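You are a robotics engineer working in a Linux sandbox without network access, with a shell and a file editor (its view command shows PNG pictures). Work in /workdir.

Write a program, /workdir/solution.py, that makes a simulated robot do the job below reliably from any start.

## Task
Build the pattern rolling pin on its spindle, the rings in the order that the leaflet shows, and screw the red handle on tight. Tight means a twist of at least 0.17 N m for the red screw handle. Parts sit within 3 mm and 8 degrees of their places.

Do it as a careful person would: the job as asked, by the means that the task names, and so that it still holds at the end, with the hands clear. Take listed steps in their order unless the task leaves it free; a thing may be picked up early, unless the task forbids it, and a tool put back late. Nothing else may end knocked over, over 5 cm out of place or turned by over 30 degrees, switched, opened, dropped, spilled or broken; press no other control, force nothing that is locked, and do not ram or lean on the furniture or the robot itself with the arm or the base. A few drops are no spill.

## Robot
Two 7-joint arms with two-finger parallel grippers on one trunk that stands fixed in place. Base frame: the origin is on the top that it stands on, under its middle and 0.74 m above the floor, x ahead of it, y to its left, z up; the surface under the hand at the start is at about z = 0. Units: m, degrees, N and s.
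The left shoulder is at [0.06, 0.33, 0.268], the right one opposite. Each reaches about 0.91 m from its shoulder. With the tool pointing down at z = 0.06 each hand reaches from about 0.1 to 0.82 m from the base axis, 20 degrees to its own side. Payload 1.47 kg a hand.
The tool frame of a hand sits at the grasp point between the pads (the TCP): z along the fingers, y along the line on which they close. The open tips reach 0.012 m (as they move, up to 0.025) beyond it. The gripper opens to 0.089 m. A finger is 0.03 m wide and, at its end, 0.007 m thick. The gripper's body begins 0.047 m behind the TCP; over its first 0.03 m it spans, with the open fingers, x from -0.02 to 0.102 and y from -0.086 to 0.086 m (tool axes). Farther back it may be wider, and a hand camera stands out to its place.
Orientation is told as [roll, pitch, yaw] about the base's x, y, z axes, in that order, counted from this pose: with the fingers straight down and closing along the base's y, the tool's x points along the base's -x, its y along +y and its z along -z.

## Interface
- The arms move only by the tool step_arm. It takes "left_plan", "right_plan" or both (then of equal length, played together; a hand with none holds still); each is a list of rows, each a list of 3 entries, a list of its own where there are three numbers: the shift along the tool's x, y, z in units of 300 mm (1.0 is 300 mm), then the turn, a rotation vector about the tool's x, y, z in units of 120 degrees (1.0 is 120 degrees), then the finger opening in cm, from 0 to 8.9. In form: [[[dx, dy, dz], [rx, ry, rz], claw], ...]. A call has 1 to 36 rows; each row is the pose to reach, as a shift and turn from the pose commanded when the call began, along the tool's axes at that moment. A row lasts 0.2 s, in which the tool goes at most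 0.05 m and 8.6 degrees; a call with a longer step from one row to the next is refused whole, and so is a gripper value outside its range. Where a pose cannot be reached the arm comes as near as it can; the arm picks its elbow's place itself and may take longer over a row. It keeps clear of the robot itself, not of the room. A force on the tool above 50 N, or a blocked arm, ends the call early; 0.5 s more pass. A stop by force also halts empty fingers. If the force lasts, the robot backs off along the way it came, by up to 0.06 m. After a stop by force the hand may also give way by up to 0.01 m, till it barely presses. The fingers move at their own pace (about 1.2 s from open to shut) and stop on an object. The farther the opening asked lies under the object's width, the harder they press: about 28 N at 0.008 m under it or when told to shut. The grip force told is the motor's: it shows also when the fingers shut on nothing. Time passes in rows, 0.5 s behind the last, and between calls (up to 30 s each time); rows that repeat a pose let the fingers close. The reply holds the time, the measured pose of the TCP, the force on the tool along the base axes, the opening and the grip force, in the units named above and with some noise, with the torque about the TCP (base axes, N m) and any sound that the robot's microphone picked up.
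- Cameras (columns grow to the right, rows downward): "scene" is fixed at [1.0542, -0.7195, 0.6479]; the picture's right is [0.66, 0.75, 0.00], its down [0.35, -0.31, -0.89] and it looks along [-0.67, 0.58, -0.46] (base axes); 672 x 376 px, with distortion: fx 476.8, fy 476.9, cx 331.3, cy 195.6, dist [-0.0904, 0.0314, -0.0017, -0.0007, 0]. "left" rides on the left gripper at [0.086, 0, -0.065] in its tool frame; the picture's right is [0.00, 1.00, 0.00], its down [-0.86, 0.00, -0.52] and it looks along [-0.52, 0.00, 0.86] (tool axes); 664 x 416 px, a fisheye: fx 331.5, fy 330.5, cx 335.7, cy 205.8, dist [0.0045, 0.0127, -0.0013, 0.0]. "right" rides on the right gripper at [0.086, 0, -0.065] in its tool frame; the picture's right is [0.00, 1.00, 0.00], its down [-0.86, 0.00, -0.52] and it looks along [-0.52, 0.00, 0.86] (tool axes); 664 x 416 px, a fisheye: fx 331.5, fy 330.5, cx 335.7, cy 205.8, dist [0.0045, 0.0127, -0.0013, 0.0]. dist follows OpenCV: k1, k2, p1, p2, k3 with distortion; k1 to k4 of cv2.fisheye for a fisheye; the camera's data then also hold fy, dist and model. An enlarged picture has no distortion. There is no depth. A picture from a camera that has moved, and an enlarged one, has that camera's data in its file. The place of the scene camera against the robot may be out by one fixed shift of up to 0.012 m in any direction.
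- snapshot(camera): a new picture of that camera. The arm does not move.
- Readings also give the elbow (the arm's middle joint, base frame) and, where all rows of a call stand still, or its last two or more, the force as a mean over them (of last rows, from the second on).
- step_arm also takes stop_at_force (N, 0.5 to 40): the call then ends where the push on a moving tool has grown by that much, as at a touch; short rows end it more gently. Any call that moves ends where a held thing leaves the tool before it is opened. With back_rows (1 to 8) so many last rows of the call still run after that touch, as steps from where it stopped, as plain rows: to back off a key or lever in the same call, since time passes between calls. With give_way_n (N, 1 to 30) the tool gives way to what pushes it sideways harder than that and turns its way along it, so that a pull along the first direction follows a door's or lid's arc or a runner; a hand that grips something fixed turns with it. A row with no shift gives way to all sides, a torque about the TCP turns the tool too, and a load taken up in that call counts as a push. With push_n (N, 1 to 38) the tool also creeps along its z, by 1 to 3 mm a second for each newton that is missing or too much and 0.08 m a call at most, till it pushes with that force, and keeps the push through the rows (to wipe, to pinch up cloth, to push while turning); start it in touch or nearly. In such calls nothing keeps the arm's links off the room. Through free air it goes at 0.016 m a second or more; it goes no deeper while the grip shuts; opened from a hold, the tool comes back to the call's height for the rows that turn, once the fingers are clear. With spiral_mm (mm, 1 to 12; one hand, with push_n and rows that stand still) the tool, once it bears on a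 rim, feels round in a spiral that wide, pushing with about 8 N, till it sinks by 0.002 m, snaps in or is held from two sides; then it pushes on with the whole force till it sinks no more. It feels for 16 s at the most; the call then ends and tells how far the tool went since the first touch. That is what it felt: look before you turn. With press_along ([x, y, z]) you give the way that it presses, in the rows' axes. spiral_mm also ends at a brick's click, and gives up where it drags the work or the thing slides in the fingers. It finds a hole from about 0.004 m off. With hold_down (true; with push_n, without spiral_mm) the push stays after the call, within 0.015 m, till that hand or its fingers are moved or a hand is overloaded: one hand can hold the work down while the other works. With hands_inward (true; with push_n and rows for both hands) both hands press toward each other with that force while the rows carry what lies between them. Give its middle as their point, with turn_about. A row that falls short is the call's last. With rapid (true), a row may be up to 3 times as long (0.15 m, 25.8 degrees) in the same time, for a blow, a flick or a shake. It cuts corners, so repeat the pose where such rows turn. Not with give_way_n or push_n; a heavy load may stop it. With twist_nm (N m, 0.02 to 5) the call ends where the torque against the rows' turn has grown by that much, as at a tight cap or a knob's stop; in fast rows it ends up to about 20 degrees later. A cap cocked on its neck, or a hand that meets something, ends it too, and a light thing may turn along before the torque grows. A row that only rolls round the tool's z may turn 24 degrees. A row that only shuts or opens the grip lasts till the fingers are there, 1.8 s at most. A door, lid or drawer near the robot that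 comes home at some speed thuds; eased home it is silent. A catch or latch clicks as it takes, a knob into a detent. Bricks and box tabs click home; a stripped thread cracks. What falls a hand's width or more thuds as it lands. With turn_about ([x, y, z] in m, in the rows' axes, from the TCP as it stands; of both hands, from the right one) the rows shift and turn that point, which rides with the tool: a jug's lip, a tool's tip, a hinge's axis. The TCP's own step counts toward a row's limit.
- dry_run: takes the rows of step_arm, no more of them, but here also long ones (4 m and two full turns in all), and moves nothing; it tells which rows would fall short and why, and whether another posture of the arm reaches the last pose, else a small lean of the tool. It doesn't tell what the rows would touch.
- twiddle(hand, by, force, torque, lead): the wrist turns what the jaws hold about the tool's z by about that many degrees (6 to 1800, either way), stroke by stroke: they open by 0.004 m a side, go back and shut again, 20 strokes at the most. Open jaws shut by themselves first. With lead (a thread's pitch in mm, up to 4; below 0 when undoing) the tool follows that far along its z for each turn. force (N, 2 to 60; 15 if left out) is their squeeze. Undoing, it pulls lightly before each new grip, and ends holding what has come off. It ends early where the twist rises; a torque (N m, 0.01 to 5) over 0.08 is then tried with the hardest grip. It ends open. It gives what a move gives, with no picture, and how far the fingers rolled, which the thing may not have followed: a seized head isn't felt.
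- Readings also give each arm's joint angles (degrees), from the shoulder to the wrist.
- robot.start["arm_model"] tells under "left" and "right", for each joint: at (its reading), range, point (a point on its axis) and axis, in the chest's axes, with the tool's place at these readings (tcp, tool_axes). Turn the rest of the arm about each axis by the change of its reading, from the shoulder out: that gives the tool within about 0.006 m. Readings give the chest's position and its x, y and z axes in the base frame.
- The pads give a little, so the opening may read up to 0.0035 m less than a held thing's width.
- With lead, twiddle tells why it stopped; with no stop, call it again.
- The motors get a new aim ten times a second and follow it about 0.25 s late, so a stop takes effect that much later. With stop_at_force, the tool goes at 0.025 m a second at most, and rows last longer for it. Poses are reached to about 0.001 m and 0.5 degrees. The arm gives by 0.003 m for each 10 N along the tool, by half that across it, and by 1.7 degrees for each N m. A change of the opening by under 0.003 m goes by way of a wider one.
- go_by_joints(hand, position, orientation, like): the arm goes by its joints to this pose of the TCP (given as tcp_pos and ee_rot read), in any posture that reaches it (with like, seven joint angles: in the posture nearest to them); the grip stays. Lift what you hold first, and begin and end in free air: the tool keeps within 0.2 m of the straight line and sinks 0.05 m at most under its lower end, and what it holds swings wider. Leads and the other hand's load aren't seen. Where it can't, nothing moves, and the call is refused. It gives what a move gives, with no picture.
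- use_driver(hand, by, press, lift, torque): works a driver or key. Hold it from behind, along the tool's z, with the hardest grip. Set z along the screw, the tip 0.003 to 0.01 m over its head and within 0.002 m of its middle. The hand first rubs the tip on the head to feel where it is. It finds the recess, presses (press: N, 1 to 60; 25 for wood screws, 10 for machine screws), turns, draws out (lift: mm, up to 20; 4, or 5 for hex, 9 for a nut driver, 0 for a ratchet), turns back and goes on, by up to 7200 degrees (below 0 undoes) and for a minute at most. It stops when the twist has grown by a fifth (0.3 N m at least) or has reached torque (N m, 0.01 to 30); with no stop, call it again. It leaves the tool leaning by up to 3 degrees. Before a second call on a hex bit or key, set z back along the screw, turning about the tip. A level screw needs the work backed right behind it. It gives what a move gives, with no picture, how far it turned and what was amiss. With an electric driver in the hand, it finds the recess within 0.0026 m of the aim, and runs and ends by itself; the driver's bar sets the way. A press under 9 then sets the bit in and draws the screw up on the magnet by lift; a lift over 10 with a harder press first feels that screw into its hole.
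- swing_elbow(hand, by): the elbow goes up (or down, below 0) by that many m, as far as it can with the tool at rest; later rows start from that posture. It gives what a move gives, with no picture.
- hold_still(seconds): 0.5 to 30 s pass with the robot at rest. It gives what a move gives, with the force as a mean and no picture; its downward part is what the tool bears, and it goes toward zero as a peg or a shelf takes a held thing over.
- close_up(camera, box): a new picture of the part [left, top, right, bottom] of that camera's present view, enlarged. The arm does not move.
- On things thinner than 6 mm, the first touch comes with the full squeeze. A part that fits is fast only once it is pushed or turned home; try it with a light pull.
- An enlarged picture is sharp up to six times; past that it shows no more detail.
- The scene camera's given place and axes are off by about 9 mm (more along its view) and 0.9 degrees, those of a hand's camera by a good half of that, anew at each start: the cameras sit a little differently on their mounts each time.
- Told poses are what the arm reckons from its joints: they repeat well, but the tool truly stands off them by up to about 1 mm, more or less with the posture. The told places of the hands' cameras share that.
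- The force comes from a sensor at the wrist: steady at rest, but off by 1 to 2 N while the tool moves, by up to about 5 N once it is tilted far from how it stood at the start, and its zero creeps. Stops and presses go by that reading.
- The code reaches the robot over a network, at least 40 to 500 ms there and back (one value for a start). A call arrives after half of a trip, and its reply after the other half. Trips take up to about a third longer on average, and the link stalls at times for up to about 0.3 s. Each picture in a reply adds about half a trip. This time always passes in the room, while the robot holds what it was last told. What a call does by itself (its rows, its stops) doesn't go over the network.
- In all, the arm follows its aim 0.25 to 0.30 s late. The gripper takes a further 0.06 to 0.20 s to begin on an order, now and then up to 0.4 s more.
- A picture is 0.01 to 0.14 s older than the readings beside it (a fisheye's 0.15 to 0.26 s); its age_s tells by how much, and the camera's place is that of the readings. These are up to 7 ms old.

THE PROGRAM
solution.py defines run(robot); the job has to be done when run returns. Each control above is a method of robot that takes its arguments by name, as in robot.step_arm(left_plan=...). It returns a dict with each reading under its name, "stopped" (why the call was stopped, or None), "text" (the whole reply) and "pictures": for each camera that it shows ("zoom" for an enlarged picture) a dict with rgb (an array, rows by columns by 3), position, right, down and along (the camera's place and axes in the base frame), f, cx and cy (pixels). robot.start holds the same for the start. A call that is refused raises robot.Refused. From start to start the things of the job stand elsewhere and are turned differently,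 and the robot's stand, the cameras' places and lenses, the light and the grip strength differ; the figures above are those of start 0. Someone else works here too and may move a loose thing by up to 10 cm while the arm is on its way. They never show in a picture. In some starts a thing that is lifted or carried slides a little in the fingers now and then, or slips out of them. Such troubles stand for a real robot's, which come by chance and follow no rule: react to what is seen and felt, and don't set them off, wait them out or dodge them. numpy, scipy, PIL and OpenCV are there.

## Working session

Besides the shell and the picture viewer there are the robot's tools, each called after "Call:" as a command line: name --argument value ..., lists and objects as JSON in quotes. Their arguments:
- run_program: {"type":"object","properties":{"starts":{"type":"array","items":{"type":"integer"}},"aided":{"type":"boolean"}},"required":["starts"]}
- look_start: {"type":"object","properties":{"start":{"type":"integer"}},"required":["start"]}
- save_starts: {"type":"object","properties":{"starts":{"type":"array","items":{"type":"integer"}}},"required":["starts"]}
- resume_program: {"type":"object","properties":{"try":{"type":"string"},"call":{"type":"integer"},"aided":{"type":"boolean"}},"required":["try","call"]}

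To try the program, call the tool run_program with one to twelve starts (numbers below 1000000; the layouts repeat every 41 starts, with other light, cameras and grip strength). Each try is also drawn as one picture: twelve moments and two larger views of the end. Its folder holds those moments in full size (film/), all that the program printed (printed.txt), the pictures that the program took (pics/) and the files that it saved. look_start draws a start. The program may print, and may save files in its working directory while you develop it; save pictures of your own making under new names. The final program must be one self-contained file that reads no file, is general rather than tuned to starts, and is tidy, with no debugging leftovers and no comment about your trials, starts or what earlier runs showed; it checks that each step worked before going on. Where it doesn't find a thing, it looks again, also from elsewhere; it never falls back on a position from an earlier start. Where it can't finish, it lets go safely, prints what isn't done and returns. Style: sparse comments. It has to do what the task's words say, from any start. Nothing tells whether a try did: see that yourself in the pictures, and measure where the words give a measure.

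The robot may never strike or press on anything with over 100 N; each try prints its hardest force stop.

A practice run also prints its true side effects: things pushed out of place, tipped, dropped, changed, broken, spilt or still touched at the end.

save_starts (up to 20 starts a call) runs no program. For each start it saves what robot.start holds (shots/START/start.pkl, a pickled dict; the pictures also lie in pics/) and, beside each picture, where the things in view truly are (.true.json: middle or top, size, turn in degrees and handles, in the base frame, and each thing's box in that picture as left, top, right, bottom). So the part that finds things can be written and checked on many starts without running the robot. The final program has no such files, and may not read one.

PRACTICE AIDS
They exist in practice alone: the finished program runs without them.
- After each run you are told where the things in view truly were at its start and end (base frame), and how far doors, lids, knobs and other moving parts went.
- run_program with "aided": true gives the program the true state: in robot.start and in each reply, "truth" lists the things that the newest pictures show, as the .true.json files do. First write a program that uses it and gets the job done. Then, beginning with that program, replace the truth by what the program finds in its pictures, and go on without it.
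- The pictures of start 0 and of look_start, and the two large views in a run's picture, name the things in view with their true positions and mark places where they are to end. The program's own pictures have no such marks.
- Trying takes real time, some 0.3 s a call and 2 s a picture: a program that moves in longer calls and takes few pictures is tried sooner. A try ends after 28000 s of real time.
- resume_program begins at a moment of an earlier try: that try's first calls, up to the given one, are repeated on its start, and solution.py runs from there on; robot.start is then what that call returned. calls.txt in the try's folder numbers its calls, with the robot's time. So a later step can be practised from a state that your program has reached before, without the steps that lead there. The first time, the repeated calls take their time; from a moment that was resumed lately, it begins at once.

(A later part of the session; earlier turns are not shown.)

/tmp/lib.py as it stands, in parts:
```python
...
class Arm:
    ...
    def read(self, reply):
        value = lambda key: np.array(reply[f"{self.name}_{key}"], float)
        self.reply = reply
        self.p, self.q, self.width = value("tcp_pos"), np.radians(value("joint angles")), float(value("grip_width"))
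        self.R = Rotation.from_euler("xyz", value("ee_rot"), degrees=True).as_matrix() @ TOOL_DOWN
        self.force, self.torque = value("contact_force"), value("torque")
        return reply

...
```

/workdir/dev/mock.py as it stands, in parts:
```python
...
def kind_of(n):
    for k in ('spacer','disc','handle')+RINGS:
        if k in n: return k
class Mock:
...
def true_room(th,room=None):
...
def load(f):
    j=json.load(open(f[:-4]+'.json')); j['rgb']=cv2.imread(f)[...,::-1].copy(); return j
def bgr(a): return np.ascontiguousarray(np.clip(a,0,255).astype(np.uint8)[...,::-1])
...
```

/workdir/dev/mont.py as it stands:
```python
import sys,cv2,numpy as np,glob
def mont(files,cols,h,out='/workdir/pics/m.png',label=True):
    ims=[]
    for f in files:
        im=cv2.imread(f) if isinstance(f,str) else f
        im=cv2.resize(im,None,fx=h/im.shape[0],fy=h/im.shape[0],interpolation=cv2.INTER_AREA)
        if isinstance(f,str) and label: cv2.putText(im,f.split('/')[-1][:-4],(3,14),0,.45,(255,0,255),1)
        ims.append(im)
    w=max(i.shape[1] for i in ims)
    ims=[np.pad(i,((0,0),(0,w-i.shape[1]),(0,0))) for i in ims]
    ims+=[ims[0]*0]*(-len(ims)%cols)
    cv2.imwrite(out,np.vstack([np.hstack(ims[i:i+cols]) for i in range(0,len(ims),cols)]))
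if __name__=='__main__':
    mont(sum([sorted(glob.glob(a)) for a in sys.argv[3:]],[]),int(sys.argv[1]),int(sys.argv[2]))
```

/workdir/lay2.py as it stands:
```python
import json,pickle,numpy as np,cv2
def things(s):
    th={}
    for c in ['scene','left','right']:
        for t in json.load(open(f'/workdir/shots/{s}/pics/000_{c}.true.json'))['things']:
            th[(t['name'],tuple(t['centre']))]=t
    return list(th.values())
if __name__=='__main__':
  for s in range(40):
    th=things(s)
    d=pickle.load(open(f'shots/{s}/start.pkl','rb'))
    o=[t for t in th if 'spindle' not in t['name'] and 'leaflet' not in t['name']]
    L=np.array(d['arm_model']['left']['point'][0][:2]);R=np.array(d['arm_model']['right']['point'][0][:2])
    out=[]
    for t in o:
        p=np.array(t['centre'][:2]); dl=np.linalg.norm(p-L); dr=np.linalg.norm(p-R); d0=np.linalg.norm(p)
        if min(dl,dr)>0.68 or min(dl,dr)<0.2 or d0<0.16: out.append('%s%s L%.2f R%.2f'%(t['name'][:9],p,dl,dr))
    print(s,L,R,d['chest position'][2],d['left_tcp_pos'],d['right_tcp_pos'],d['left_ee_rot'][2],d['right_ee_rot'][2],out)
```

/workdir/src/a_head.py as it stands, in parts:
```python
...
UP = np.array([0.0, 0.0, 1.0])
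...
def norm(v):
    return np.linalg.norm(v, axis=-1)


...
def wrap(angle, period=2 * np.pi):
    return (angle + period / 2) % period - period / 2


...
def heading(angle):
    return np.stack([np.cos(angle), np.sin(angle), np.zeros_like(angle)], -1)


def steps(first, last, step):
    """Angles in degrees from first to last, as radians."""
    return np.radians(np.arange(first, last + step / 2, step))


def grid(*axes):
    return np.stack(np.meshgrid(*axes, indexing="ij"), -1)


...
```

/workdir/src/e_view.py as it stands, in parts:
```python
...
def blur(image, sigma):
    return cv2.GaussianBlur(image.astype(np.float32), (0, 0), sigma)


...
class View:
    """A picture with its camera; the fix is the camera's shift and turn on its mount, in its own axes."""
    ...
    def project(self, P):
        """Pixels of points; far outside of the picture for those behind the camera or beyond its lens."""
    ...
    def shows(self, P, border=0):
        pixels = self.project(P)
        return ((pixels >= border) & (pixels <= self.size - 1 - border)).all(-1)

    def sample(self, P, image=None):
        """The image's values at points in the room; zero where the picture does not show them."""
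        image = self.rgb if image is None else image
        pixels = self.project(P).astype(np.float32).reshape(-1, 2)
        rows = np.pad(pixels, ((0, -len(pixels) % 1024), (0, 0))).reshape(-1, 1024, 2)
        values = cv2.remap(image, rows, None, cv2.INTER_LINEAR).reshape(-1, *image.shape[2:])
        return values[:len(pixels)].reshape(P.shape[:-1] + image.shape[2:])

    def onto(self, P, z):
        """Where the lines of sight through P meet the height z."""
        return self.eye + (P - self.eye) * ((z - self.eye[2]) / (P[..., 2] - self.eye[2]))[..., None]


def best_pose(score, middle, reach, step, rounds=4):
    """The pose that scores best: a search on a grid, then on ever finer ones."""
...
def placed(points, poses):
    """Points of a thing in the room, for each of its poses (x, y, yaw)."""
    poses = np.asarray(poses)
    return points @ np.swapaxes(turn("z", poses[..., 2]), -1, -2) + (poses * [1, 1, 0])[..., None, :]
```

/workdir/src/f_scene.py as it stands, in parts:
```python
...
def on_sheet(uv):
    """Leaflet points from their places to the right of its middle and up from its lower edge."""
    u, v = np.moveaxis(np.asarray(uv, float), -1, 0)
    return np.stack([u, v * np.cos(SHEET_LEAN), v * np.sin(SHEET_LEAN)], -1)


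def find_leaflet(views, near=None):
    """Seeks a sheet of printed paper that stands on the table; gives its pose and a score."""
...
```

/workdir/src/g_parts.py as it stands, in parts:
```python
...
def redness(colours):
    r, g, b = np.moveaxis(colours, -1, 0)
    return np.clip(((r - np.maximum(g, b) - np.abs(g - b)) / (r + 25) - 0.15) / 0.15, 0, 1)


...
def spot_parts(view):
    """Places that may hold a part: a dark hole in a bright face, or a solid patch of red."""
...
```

View /workdir/pics/m.png

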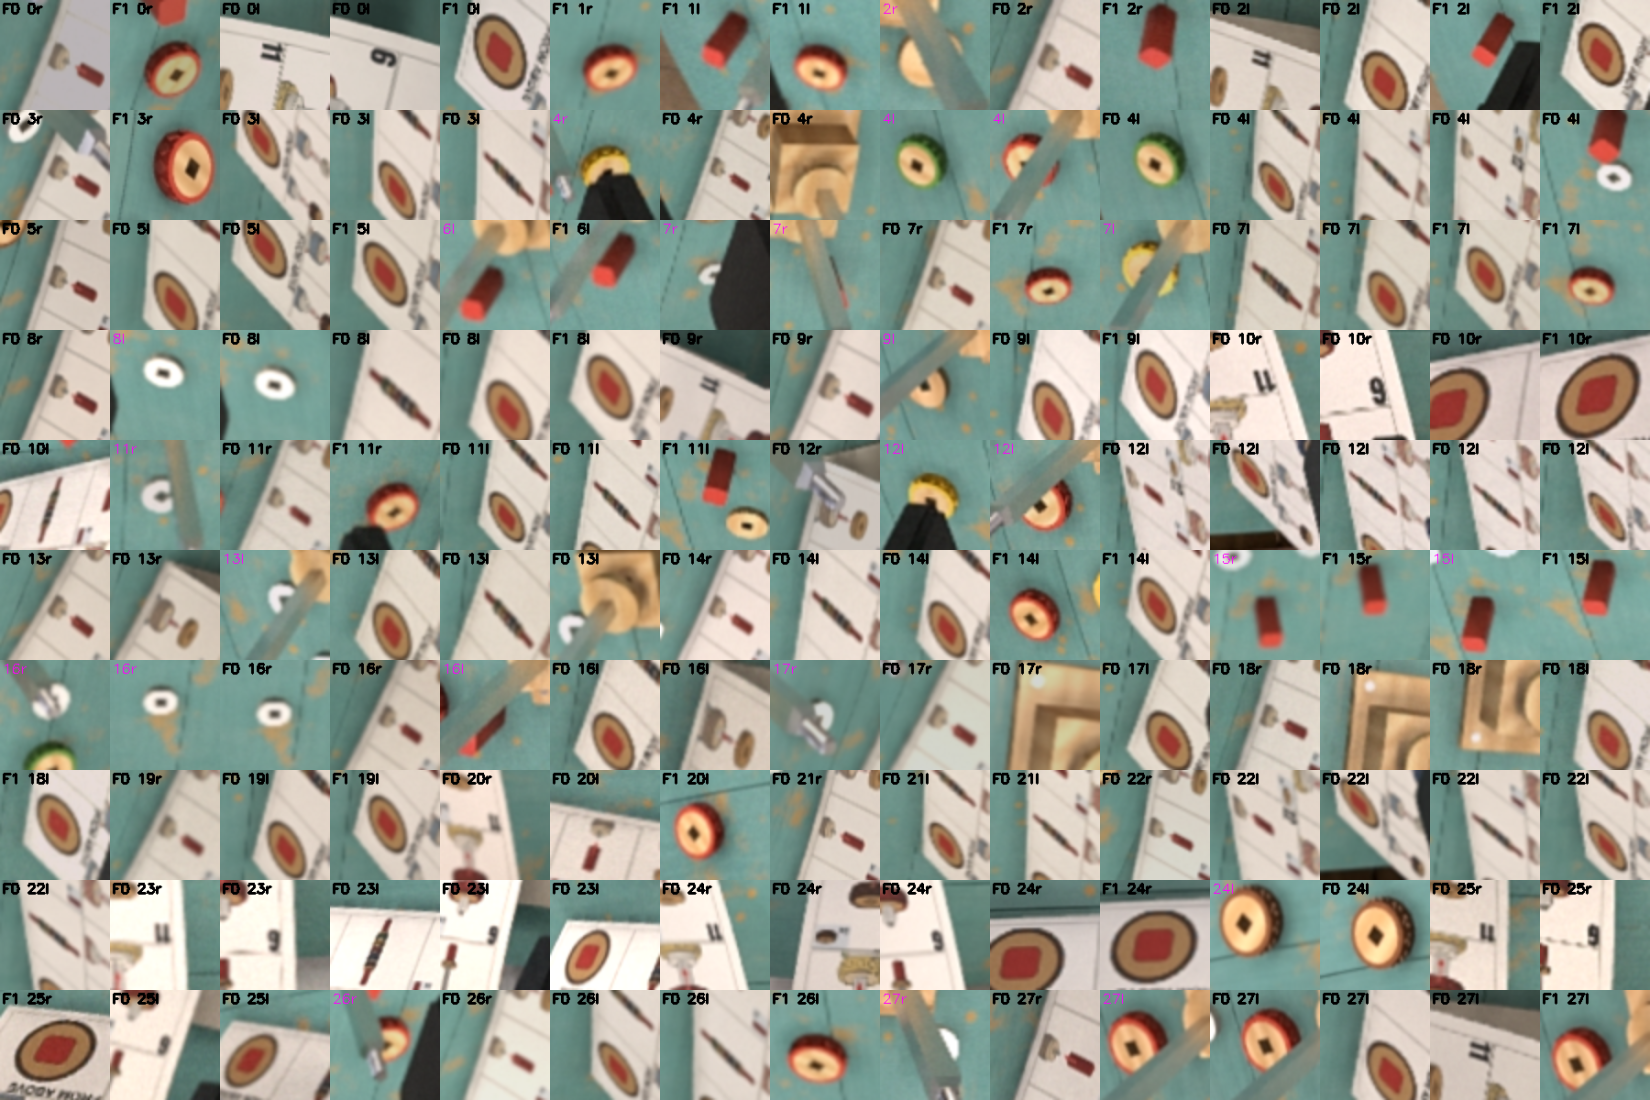

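```bash
cd /workdir && cat >> src/g_parts.py <<'EOF'


def circle(radius, count=32):
    """Points of an outline and their outward directions."""
    normals = heading(np.arange(count) * 2 * np.pi / count)
    return np.array([radius * normals, normals])


def oblong(half_x, half_y, count=8):
    normals = np.repeat(heading(steps(0, 270, 90)), count, 0)
    along = np.tile(np.linspace(-0.75, 0.75, count), 4)[:, None] * np.cross(UP, normals)
    return np.array([(normals + along) * [half_x, half_y, 0], normals])


def face_outlines(kind):
    return [oblong(HOLE / 2, HOLE / 2), circle(CORE_RADIUS if kind in RINGS else SIZES[kind][0])]


class Edges:
    """Tells how well outlines fall on the edges in a picture; gap is the width of the probe."""

    def __init__(self, view, middle, gap):
        self.view = view
        pixel = norm(middle - view.eye) / view.picture["f"]
        self.gap = max(gap, pixel)
        self.image = blur(np.log(view.rgb + 25), 0.7 * self.gap / pixel)

    def along(self, outline, place):
        points, normals = outline
        inner, outer = (self.view.sample(place(points + s * self.gap * normals), self.image) for s in (-1, 1))
        return np.tanh(norm(inner - outer) / 0.6) * (inner[..., 0] > 3) * (outer[..., 0] > 3)

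    def score(self, outlines, place):
        return np.mean([self.along(outline, place).mean(-1) for outline in outlines], axis=0)


def measure_holed(view, xy):
    """The ring, spacer or disc whose hole is seen about there, or None."""
    seen = at(xy, 0.014)
    rough, fine = Edges(view, seen, 0.0011), Edges(view, seen, 0.0004)

    def fit(kind, edges, pose, *search):
        outlines, top = face_outlines(kind), SIZES[kind][1] * UP
        return best_pose(lambda poses: edges.score(outlines, lambda P: placed(P + top, poses)), pose, *search)

    fits = {kind: fit(kind, rough, view.onto(seen, SIZES[kind][1]) * [1, 1, 0], (0.004, 0.004, 0.7), (0.001, 0.001, 0.175), 2)
            for kind in ("spacer", "disc", RINGS[0])}
    kind = max(fits, key=lambda k: fits[k][1])
    pose, score = fit(kind, fine, fits[kind][0], (0.0008, 0.0008, 0.12), (0.0004, 0.0004, 0.03), 3)
    top = at(pose, SIZES[kind][1])
    face, rim = (np.median(view.sample(top + circle(r)[0]), 0) for r in (0.0135, 0.0245))
    return kind, pose, score, {k: round(v[1], 2) for k, v in fits.items()}, face, rim, [fine.along(o, lambda P: placed(P + top[2] * UP, pose)).mean() for o in face_outlines(kind)]
EOF
cat > /tmp/t2.py <<'EOF'
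import glob
exec(''.join(open(f).read() for f in sorted(glob.glob('src/[a-g]_*.py')))); exec(open('dev/mock.py').read())
out=[];t0=time.time()
for s in range(40):
    room=true_room(things(s));st=Mock(s).start
    for c in ('right','left'):
        V=View(st['pictures'][c])
        H,Rr=spot_parts(V)
        for xy in H:
            p=min(room.parts,key=lambda p:norm(p.xy-xy))
            d=norm(xy-V.eye[:2])/V.eye[2]
            if d>0.9: continue
            r=measure_holed(V,xy)
            out.append((s,c,p.kind if norm(p.xy-xy)<0.025 else None,d,np.degrees(wrap(r[1][2]-p.yaw,np.pi/2)),*r))
pickle.dump(out,open('/tmp/o.pkl','wb'));print(time.time()-t0,len(out))
for k in (None,'spacer','disc')+RINGS:
    o=[x for x in out if x[2]==k]
    print(k,len(o),'kinds',{n:sum(x[5]==n for x in o) for n in ('spacer','disc','green')},'yaw',np.percentile([abs(x[4]) for x in o],[50,90,100]).round(1))
    print('   sq',np.percentile([x[11][0] for x in o],[0,5,50,95,100]).round(2),'circ',np.percentile([x[11][1] for x in o],[0,5,50,95,100]).round(2))
    print('   face',np.percentile([x[9] for x in o],[0,50,100],axis=0).round().tolist(),'\n   rim',np.percentile([x[10] for x in o],[0,50,100],axis=0).round().tolist())
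EOF
python3 /tmp/t2.py
```

```text
26.811766862869263 479
None 34 kinds {'spacer': 8, 'disc': 8, 'green': 18} yaw [24.9 36.  43.4]
   sq [0.25 0.34 0.64 0.86 0.9 ] circ [0.12 0.14 0.24 0.31 0.35]
   face [[155.0, 118.0, 83.0], [217.0, 205.0, 192.0], [266.0, 248.0, 236.0]] 
   rim [[138.0, 102.0, 80.0], [219.0, 207.0, 194.0], [264.0, 249.0, 236.0]]
spacer 160 kinds {'spacer': 160, 'disc': 0, 'green': 0} yaw [ 1.6  3.6 35. ]
   sq [0.56 0.68 0.84 0.95 0.98] circ [0.45 0.63 0.78 0.88 0.93]
   face [[186.0, 181.0, 182.0], [250.0, 244.0, 243.0], [339.0, 320.0, 307.0]] 
   rim [[92.0, 120.0, 109.0], [112.0, 147.0, 137.0], [133.0, 172.0, 165.0]]
disc 53 kinds {'spacer': 0, 'disc': 53, 'green': 0} yaw [1.5 3.8 6.2]
   sq [0.7  0.75 0.85 0.94 0.95] circ [0.46 0.57 0.66 0.76 0.8 ]
   face [[187.0, 180.0, 129.0], [240.0, 204.0, 148.0], [281.0, 220.0, 167.0]] 
   rim [[109.0, 116.0, 100.0], [157.0, 155.0, 125.0], [190.0, 179.0, 148.0]]
green 49 kinds {'spacer': 0, 'disc': 4, 'green': 45} yaw [1.8 3.6 6.5]
   sq [0.8  0.81 0.91 0.96 0.98] circ [0.46 0.56 0.68 0.77 0.8 ]
   face [[187.0, 171.0, 122.0], [237.0, 201.0, 146.0], [274.0, 231.0, 181.0]] 
   rim [[92.0, 127.0, 67.0], [116.0, 152.0, 82.0], [137.0, 174.0, 106.0]]
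yellow 43 kinds {'spacer': 0, 'disc': 20, 'green': 23} yaw [1.2 3.8 6.9]
   sq [0.78 0.81 0.9  0.97 0.98] circ [0.27 0.31 0.4  0.56 0.64]
   face [[186.0, 176.0, 125.0], [237.0, 195.0, 140.0], [275.0, 215.0, 169.0]] 
   rim [[186.0, 179.0, 67.0], [232.0, 195.0, 88.0], [282.0, 216.0, 115.0]]
red 40 kinds {'spacer': 0, 'disc': 3, 'green': 37} yaw [1.5 3.1 5. ]
   sq [0.76 0.77 0.9  0.95 0.98] circ [0.41 0.61 0.72 0.82 0.9 ]
   face [[205.0, 164.0, 111.0], [235.0, 192.0, 136.0], [291.0, 232.0, 174.0]] 
   rim [[165.0, 72.0, 55.0], [190.0, 89.0, 69.0], [229.0, 125.0, 105.0]]
blue 40 kinds {'spacer': 0, 'disc': 2, 'green': 38} yaw [1.  2.3 3.3]
   sq [0.73 0.78 0.91 0.95 0.98] circ [0.42 0.52 0.68 0.75 0.77]
   face [[205.0, 169.0, 121.0], [237.0, 202.0, 146.0], [278.0, 226.0, 178.0]] 
   rim [[78.0, 105.0, 137.0], [92.0, 126.0, 165.0], [120.0, 139.0, 186.0]]
brown 60 kinds {'spacer': 0, 'disc': 0, 'green': 60} yaw [1.5 3.3 4.7]
   sq [0.78 0.81 0.92 0.96 0.98] circ [0.56 0.66 0.76 0.86 0.88]
   face [[197.0, 154.0, 105.0], [238.0, 194.0, 139.0], [282.0, 225.0, 173.0]] 
   rim [[113.0, 79.0, 52.0], [136.0, 95.0, 67.0], [159.0, 108.0, 80.0]]
```

```bash
cd /workdir && cat > /tmp/t3.py <<'EOF'
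import glob
exec(''.join(open(f).read() for f in sorted(glob.glob('src/[a-g]_*.py')))); exec(open('dev/mock.py').read())
log=pickle.load(open('runs/009_start37/log.pkl','rb'))
S=[]
for n,(name,kw,r) in log.items():
    if name!='close_up': continue
    V=View(r['pictures']['zoom'])
    for t in r['truth']:
        k=kind_of(t['name'])
        if k in (None,'handle'): continue
        h=SIZES[k][1];top=np.array(t['centre'])+h/2*UP
        if not V.shows(top,120) or (norm(top[:2]-[.4,-.07])<0.02 and top[2]<0.23): continue
        e=Edges(V,top,0.0012);o=face_outlines(k)
        f=lambda e:(lambda p:e.score([o[0],o[1]],lambda P:placed(P*p[:,3,None,None]+top[2]*UP,p[:,:3])))
        p,sc=best_pose(f(e),[*top[:2],np.radians(t['yaw']),1],(0.012,0.012,0,0.06),(0.001,0.001,0.1,0.03),2)
        e=Edges(V,top,0.0003)
        p,sc=best_pose(f(e),p,(0.0006,0.0006,0.05,0.02),(0.0003,0.0003,0.025,0.01),4)
        rs=[]
        for oo in o:
            ss=np.arange(0.85,1.15,0.002)
            rs.append(ss[e.score([oo],lambda P:placed(P*ss[:,None,None]+top[2]*UP,np.tile(p[:3],(len(ss),1)))).argmax()])
        if sc>0.5:
            S.append((V.picture,V.project(at(p,top[2])),top,k,rs,at(p,top[2])))
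            T=at(p,top[2]);face,rim=(np.median(V.sample(T+circle(r)[0]),0) for r in (0.0135,0.025))
            print(n,k,'d %.2f'%norm(top-V.eye),'%.2f'%sc,((p[:2]-top[:2])*1000).round(1),'%.1f'%np.degrees(p[2]-np.radians(t['yaw'])),np.round(rs,3),face.round(),rim.round())
def res(f): return np.concatenate([(View(p,f).project(T)-u)*norm(T-View(p).eye)/p['f']*1000 for p,u,T,*_ in S]+[f[:3]/0.005,f[3:]/0.01])
r=optimize.least_squares(res,np.zeros(6),loss='soft_l1');print(r.x,np.abs(r.fun).mean())
for k in ('spacer','disc',RINGS):
    print(k,np.median([np.array(rs)*norm(T-View(p,r.x).eye)/norm(M-View(p).eye) for p,u,T,kk,rs,M in S if kk in k],0))
np.save('/tmp/fix37.npy',r.x)
EOF
python3 /tmp/t3.py
```

```text
10 green d 0.16 0.88 [6.8 4.9] -0.2 [0.962 1.008] [242. 183. 127.] [102. 148.  66.]
14 green d 0.11 0.81 [5.5 5.3] 0.8 [0.97  1.012] [165. 121.  82.] [ 71. 104.  47.]
23 green d 0.16 0.91 [-7.8  4.6] -0.3 [0.962 1.004] [229. 178. 128.] [ 96. 138.  62.]
27 green d 0.11 0.81 [-8.2  4.7] 0.1 [0.956 0.996] [140. 107.  74.] [62. 91. 43.]
31 green d 0.11 0.72 [-7.8 -1.6] -0.2 [0.964 1.006] [116.  87.  61.] [58. 87. 39.]
31 spacer d 0.40 0.88 [-9.7 -0.6] 0.0 [0.944 1.002] [237. 229. 227.] [108. 140. 132.]
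64 spacer d 0.16 0.90 [-8.  -2.1] 0.1 [0.964 0.998] [255. 237. 221.] [101. 137. 127.]
72 spacer d 0.40 0.85 [-9.3  2.3] 0.2 [0.926 1.006] [208. 212. 212.] [105. 139. 131.]
72 spacer d 0.44 0.85 [-9.7  1.7] 0.8 [0.926 1.008] [208. 212. 212.] [ 96. 125. 114.]
72 disc d 0.40 0.85 [-9.4  1.9] -1.3 [0.944 1.   ] [208. 175. 125.] [ 92. 106.  89.]
77 spacer d 0.39 0.80 [-9.7  2.3] -1.3 [0.94  1.002] [211. 214. 214.] [106. 140. 131.]
77 spacer d 0.42 0.80 [-10.    1.6] 0.6 [0.934 1.002] [211. 215. 213.] [103. 138. 130.]
77 disc d 0.38 0.83 [-9.7  1.9] -1.0 [0.958 0.996] [211. 176. 125.] [ 92. 114.  95.]
81 yellow d 0.15 0.88 [-7.5  3.5] 0.2 [0.968 1.006] [214. 165. 115.] [244. 172.  33.]
85 yellow d 0.11 0.79 [-7.7  2.7] -0.9 [0.972 1.006] [132. 102.  71.] [154. 108.  22.]
93 yellow d 0.16 0.89 [-6.4  5.3] -0.2 [0.97  1.006] [202. 158. 113.] [239. 174.  34.]
97 yellow d 0.11 0.81 [-6.3  4.9] -0.4 [0.976 1.008] [126.  97.  70.] [160. 114.  23.]
101 yellow d 0.11 0.74 [-6.3  5.7] -0.4 [0.958 1.002] [126.  97.  70.] [159. 116.  25.]
101 spacer d 0.40 0.52 [-6.3  7.3] -3.1 [0.922 1.012] [188. 187. 186.] [108. 123. 115.]
101 spacer d 0.43 0.87 [-6.3  6.5] -0.7 [0.932 1.008] [207. 212. 212.] [100. 138. 130.]
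110 spacer d 0.16 0.86 [-0.7  9. ] -0.8 [0.96  0.994] [205. 194. 182.] [ 88. 117. 110.]
119 spacer d 0.12 0.52 [-6.  6.] -0.2 [0.97 0.99] [133. 125. 118.] [65. 70. 60.]
128 red d 0.15 0.91 [-7.8  2.9] -0.3 [0.968 1.006] [204. 154. 105.] [200.  64.  50.]
132 red d 0.11 0.82 [-8.7  3. ] 0.1 [0.958 1.002] [116.  87.  60.] [121.  40.  31.]
136 red d 0.11 0.73 [-8.5 -0.4] 0.4 [0.962 1.008] [112.  83.  56.] [115.  39.  30.]
136 disc d 0.40 0.75 [-9.5  0.3] 0.0 [0.942 0.998] [204. 168. 123.] [103. 116. 105.]
141 spacer d 0.43 0.81 [-10.  -0.] 0.2 [0.936 1.   ] [207. 211. 210.] [101. 138. 129.]
141 disc d 0.38 0.55 [-9.5  0.3] -0.4 [0.928 0.992] [206. 166. 118.] [107. 122. 109.]
145 spacer d 0.16 0.92 [-7.9  4.7] -0.6 [0.966 0.996] [265. 246. 228.] [106. 138. 129.]
149 spacer d 0.12 0.57 [-7.1  4.6] -0.2 [0.972 0.976] [134. 122. 114.] [47. 37. 33.]
149 brown d 0.24 0.85 [-8.1  5.4] -0.6 [0.94  1.004] [246. 190. 129.] [152.  94.  66.]
153 spacer d 0.43 0.83 [-8.3  4.8] -0.3 [0.918 1.014] [199. 205. 204.] [100. 137. 128.]
153 disc d 0.40 0.86 [-8.  5.] -0.3 [0.946 1.   ] [200. 177. 126.] [ 91. 107.  93.]
158 disc d 0.38 0.85 [-8.1  4.7] -1.2 [0.954 0.998] [205. 175. 125.] [ 89. 111.  96.]
162 blue d 0.16 0.90 [-8.8 -1.5] -0.5 [0.96  1.008] [233. 174. 118.] [ 72. 112. 169.]
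166 blue d 0.11 0.78 [-8.4 -1.8] -0.4 [0.964 1.012] [116.  88.  61.] [39. 61. 93.]
170 blue d 0.11 0.72 [-7.9 -1. ] 0.5 [0.96  1.014] [111.  83.  58.] [ 42.  68. 103.]
175 spacer d 0.43 0.77 [-10.1  -1.8] -1.3 [0.942 1.   ] [223. 225. 219.] [100. 137. 129.]
179 spacer d 0.16 0.90 [-8.5  0.5] 0.1 [0.968 0.998] [246. 223. 208.] [ 97. 130. 123.]
196 brown d 0.15 0.91 [-7.2 -3.4] -0.4 [0.958 1.008] [224. 168. 114.] [129.  76.  50.]
200 brown d 0.11 0.81 [-7.  -3.4] -0.6 [0.964 1.006] [117.  87.  60.] [75. 45. 29.]
204 brown d 0.11 0.77 [-8.7  1.8] -0.2 [0.952 1.   ] [129. 100.  68.] [79. 50. 33.]
204 disc d 0.40 0.66 [-8.9  3.2] -0.2 [0.918 0.992] [210. 169. 134.] [ 95. 118. 108.]
213 disc d 0.16 0.86 [-8.   3.7] -0.6 [0.964 0.996] [210. 162. 113.] [83. 94. 82.]
217 disc d 0.12 0.62 [-8.4  2.9] -0.5 [0.97 0.99] [125.  93.  64.] [98. 72. 46.]
221 disc d 0.12 0.59 [-7.2  3.9] -1.1 [0.962 0.986] [133. 102.  70.] [109.  87.  55.]
[ 0.0015  0.0065  0.0039 -0.0048 -0.0013 -0.0034] 0.27108376480965807
spacer [0.9443 1.0042]
disc [0.9516 0.9992]
('green', 'yellow', 'red', 'blue', 'brown') [0.9671 1.0092]
```

```bash
cd /workdir && sed -i 's/^HOLE = .*/HOLE = 0.0128/; s/^CORE_RADIUS = .*/CORE_RADIUS = 0.0214/' src/a_head.py && cat > /tmp/t3.py <<'EOF'
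import glob
exec(''.join(open(f).read() for f in sorted(glob.glob('src/[a-g]_*.py')))); exec(open('dev/mock.py').read())
fix=np.load('/tmp/fix37.npy')
ims=[]
for f in ('000_right','071_zoom','091_zoom'):
    V=View(load(f'runs/009_start37/pics/{f}.png'),fix)
    u=V.project(np.array([.4,-.07,.05]));sc=5 if 'right' in f else 1.4
    M=np.array([[sc,0,320-sc*u[0]],[0,sc,320-sc*u[1]]]);im=cv2.warpAffine(bgr(V.rgb),M,(640,640),flags=cv2.INTER_CUBIC)
    def draw(P,col):
        for p in V.project(P+[.4,-.07,0])@M[:,:2].T+M[:,2]: cv2.circle(im,tuple((p*8).round().astype(int)),6,col,-1,cv2.LINE_AA,3)
    ob=lambda a,b:oblong(a,b,24)[0]
    draw(ob(.06,.045)+0.012*UP,(255,0,255));draw(ob(.06,.045),(255,0,0))
    draw(ob(.03,.03)+0.012*UP,(255,0,0));draw(ob(.03,.03)+0.066*UP,(0,0,255));draw(circle(.024,40)[0]+0.077*UP,(0,160,0))
    draw(circle(.004,12)[0]+0.233*UP,(0,0,255));draw(oblong(.006,.006,3)[0]+0.212*UP,(255,0,0))
    ims.append(im)
mont(ims,3,640)
EOF
python3 /tmp/t3.py
```

```text
(no output)
```

View /workdir/pics/m.png

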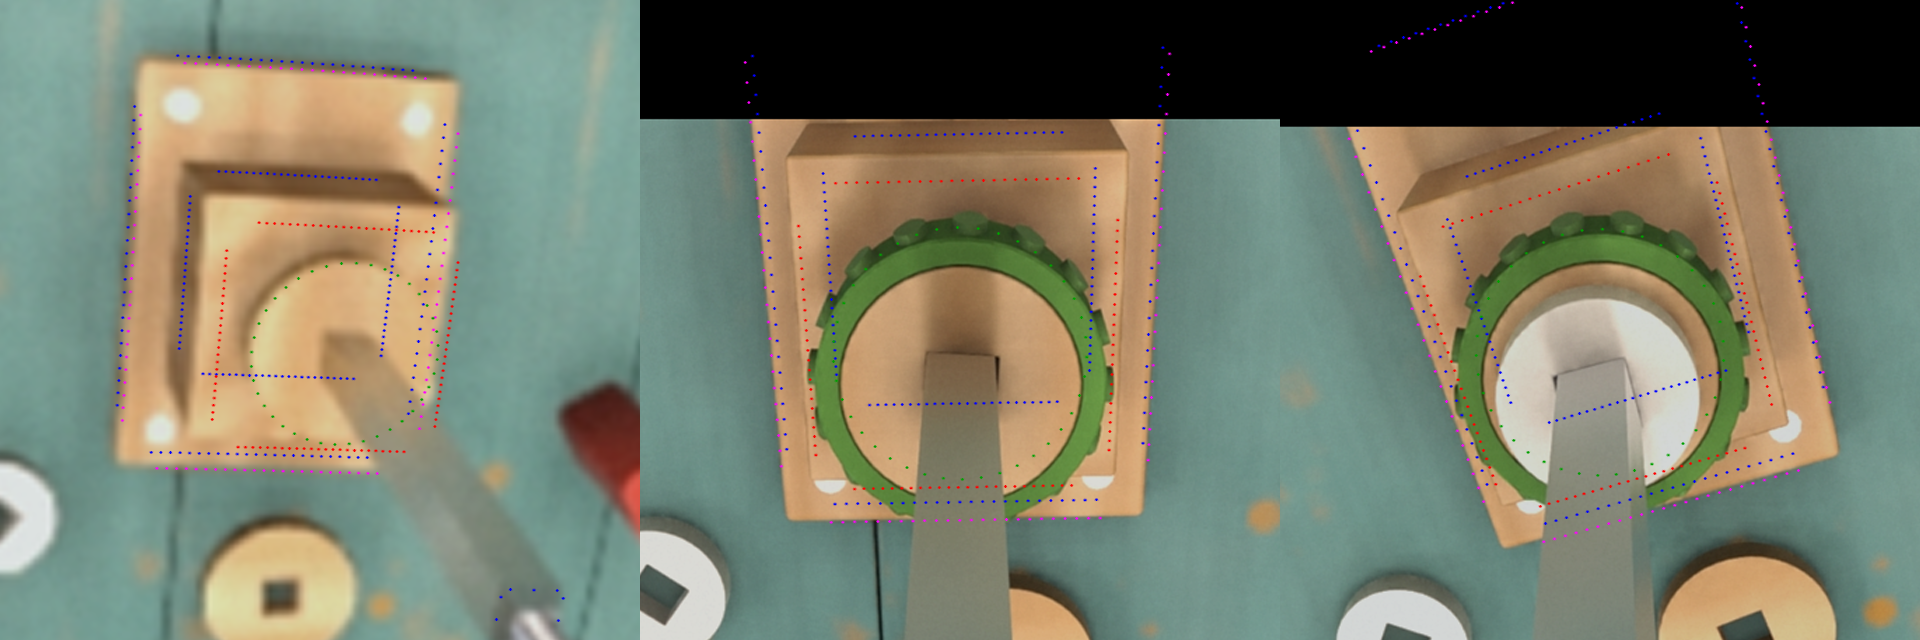

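```bash
cd /workdir && cat > /tmp/t3.py <<'EOF'
import glob
exec(''.join(open(f).read() for f in sorted(glob.glob('src/[a-g]_*.py')))); exec(open('dev/mock.py').read())
fix=np.load('/tmp/fix37.npy');C=np.array([.4,-.07,0])
Vs=[View(load(f),fix) for f in sorted(glob.glob('runs/009_start37/pics/*_zoom.png')+glob.glob('runs/009_start37/pics/*_right.png'))]
Vs=[V for V in Vs if V.shows(C+[0,0,.05]) or V.shows(C+[.06,0,0])]
E=[Edges(V,C,0.0005) for V in Vs];print(len(E))
def sc(hx,hy,z0,z1,c=C):
    t=0
    for e in E:
        o=oblong(hx,hy,16);vis=((e.view.eye-c-o[0])*o[1]).sum(-1)>0
        o[0,:,2]=np.where(vis,z0,z1);t+=e.along(o,lambda P:P+c).mean()
    return t
p,s=best_pose(lambda P:np.array([sc(p[0],p[1],0,p[2],C+[p[3],p[4],0]) for p in P]),(.06,.045,.01,0,0),(.001,.001,.003,.001,.001),(.001,.001,.0015,.001,.001),3);print('plate',p,s)
p,s=best_pose(lambda P:np.array([sc(p[0],p[0],p[1],p[1]) for p in P]),(.033,.055),(.004,.012),(.0005,.001),3);print('block',p,s)
ims=[]
for f in ('263','268','272'):
    V=View(load(f'runs/009_start37/pics/{f}_zoom.png'),fix);ims+=[bgr(V.rgb),bgr(np.dstack([redness(blur(V.rgb,1.5))*255]*3))]
    print(V.rgb[[150,300,430,480,560,630],332].round().tolist())
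mont(ims,6,300)
EOF
python3 /tmp/t3.py
```

```text
30
plate [ 0.0598  0.0448  0.0113 -0.0002 -0.0001] 7.4847817
block [0.0327 0.0527] 5.323162
[[99.0, 43.0, 34.0], [183.0, 75.0, 67.0], [124.0, 165.0, 156.0], [128.0, 168.0, 159.0], [134.0, 174.0, 164.0], [136.0, 179.0, 169.0]]
[[99.0, 39.0, 31.0], [92.0, 38.0, 30.0], [86.0, 54.0, 58.0], [123.0, 164.0, 155.0], [124.0, 165.0, 156.0], [127.0, 170.0, 160.0]]
[[195.0, 157.0, 116.0], [108.0, 39.0, 31.0], [105.0, 40.0, 31.0], [105.0, 39.0, 31.0], [83.0, 52.0, 51.0], [86.0, 62.0, 62.0]]
```

View /workdir/pics/m.png

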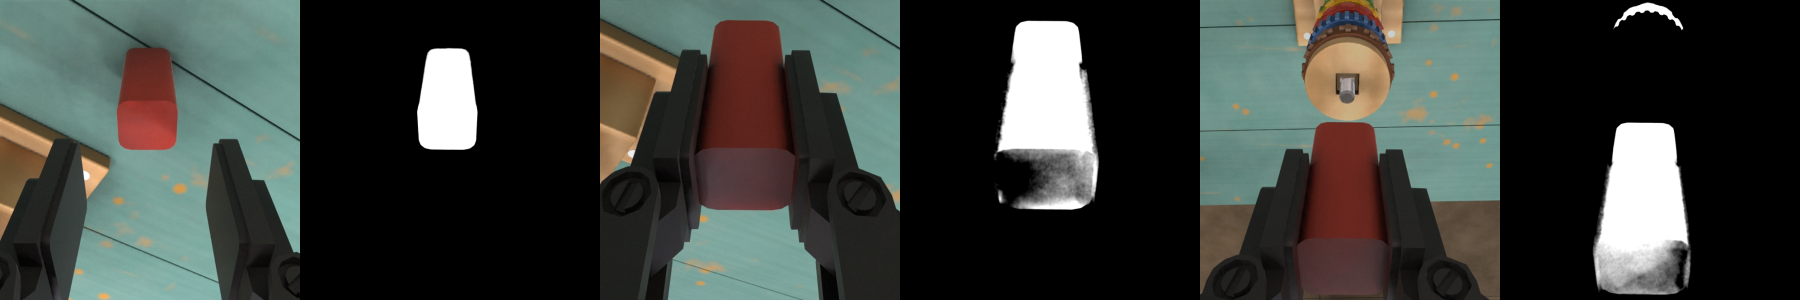

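```bash
cd /workdir && cat > /tmp/t3.py <<'EOF'
import glob
exec(''.join(open(f).read() for f in sorted(glob.glob('src/[a-g]_*.py')))); exec(open('dev/mock.py').read())
fix=np.load('/tmp/fix37.npy')
A=[]
UV=grid(np.arange(-0.225,0.225,0.0005),np.arange(0.312,-0.015,-0.0005)).transpose(1,0,2)
for s,f in ((0,'runs/004_start0/pics/001_zoom.png'),(34,'shots/34/pics/000_right.png')):
    V=View(load(f));L0=true_room(things(s)).leaflet
    e=Edges(V,at(L0,0.1),0.001)
    o=oblong(0.21,0.1485,30);o[0,:,1]+=0.1485;o=on_sheet(o[...,:2])
    L,sc=best_pose(lambda P:e.score([o],lambda X:placed(X,P)),L0,(.03,.03,.06),(.002,.002,.01),3)
    print(L-L0,sc, find_leaflet([V],L0)[0]-L)
    im=bgr(V.sample(placed(on_sheet(UV.reshape(-1,2)),L)).reshape(*UV.shape[:2],3))
    for k in range(1,11):
        u,v=-0.162+0.0812*(k%5),0.212-0.0845*(k//5)
        c=np.array([(u+.225)/.0005,(0.312-v)/.0005]).astype(int);cv2.rectangle(im,tuple(c-[26,6]),tuple(c+[26,6]),(255,0,255),1)
    A.append(im)
mont(A,2,654)
EOF
python3 /tmp/t3.py
```

```text
[ 0.0111  0.0162 -0.0344] 0.6485587 [ 0.     -0.0069  0.0394]
[-0.0024 -0.0036  0.0067] 0.41825122 [-0.002   0.0027 -0.0033]
```

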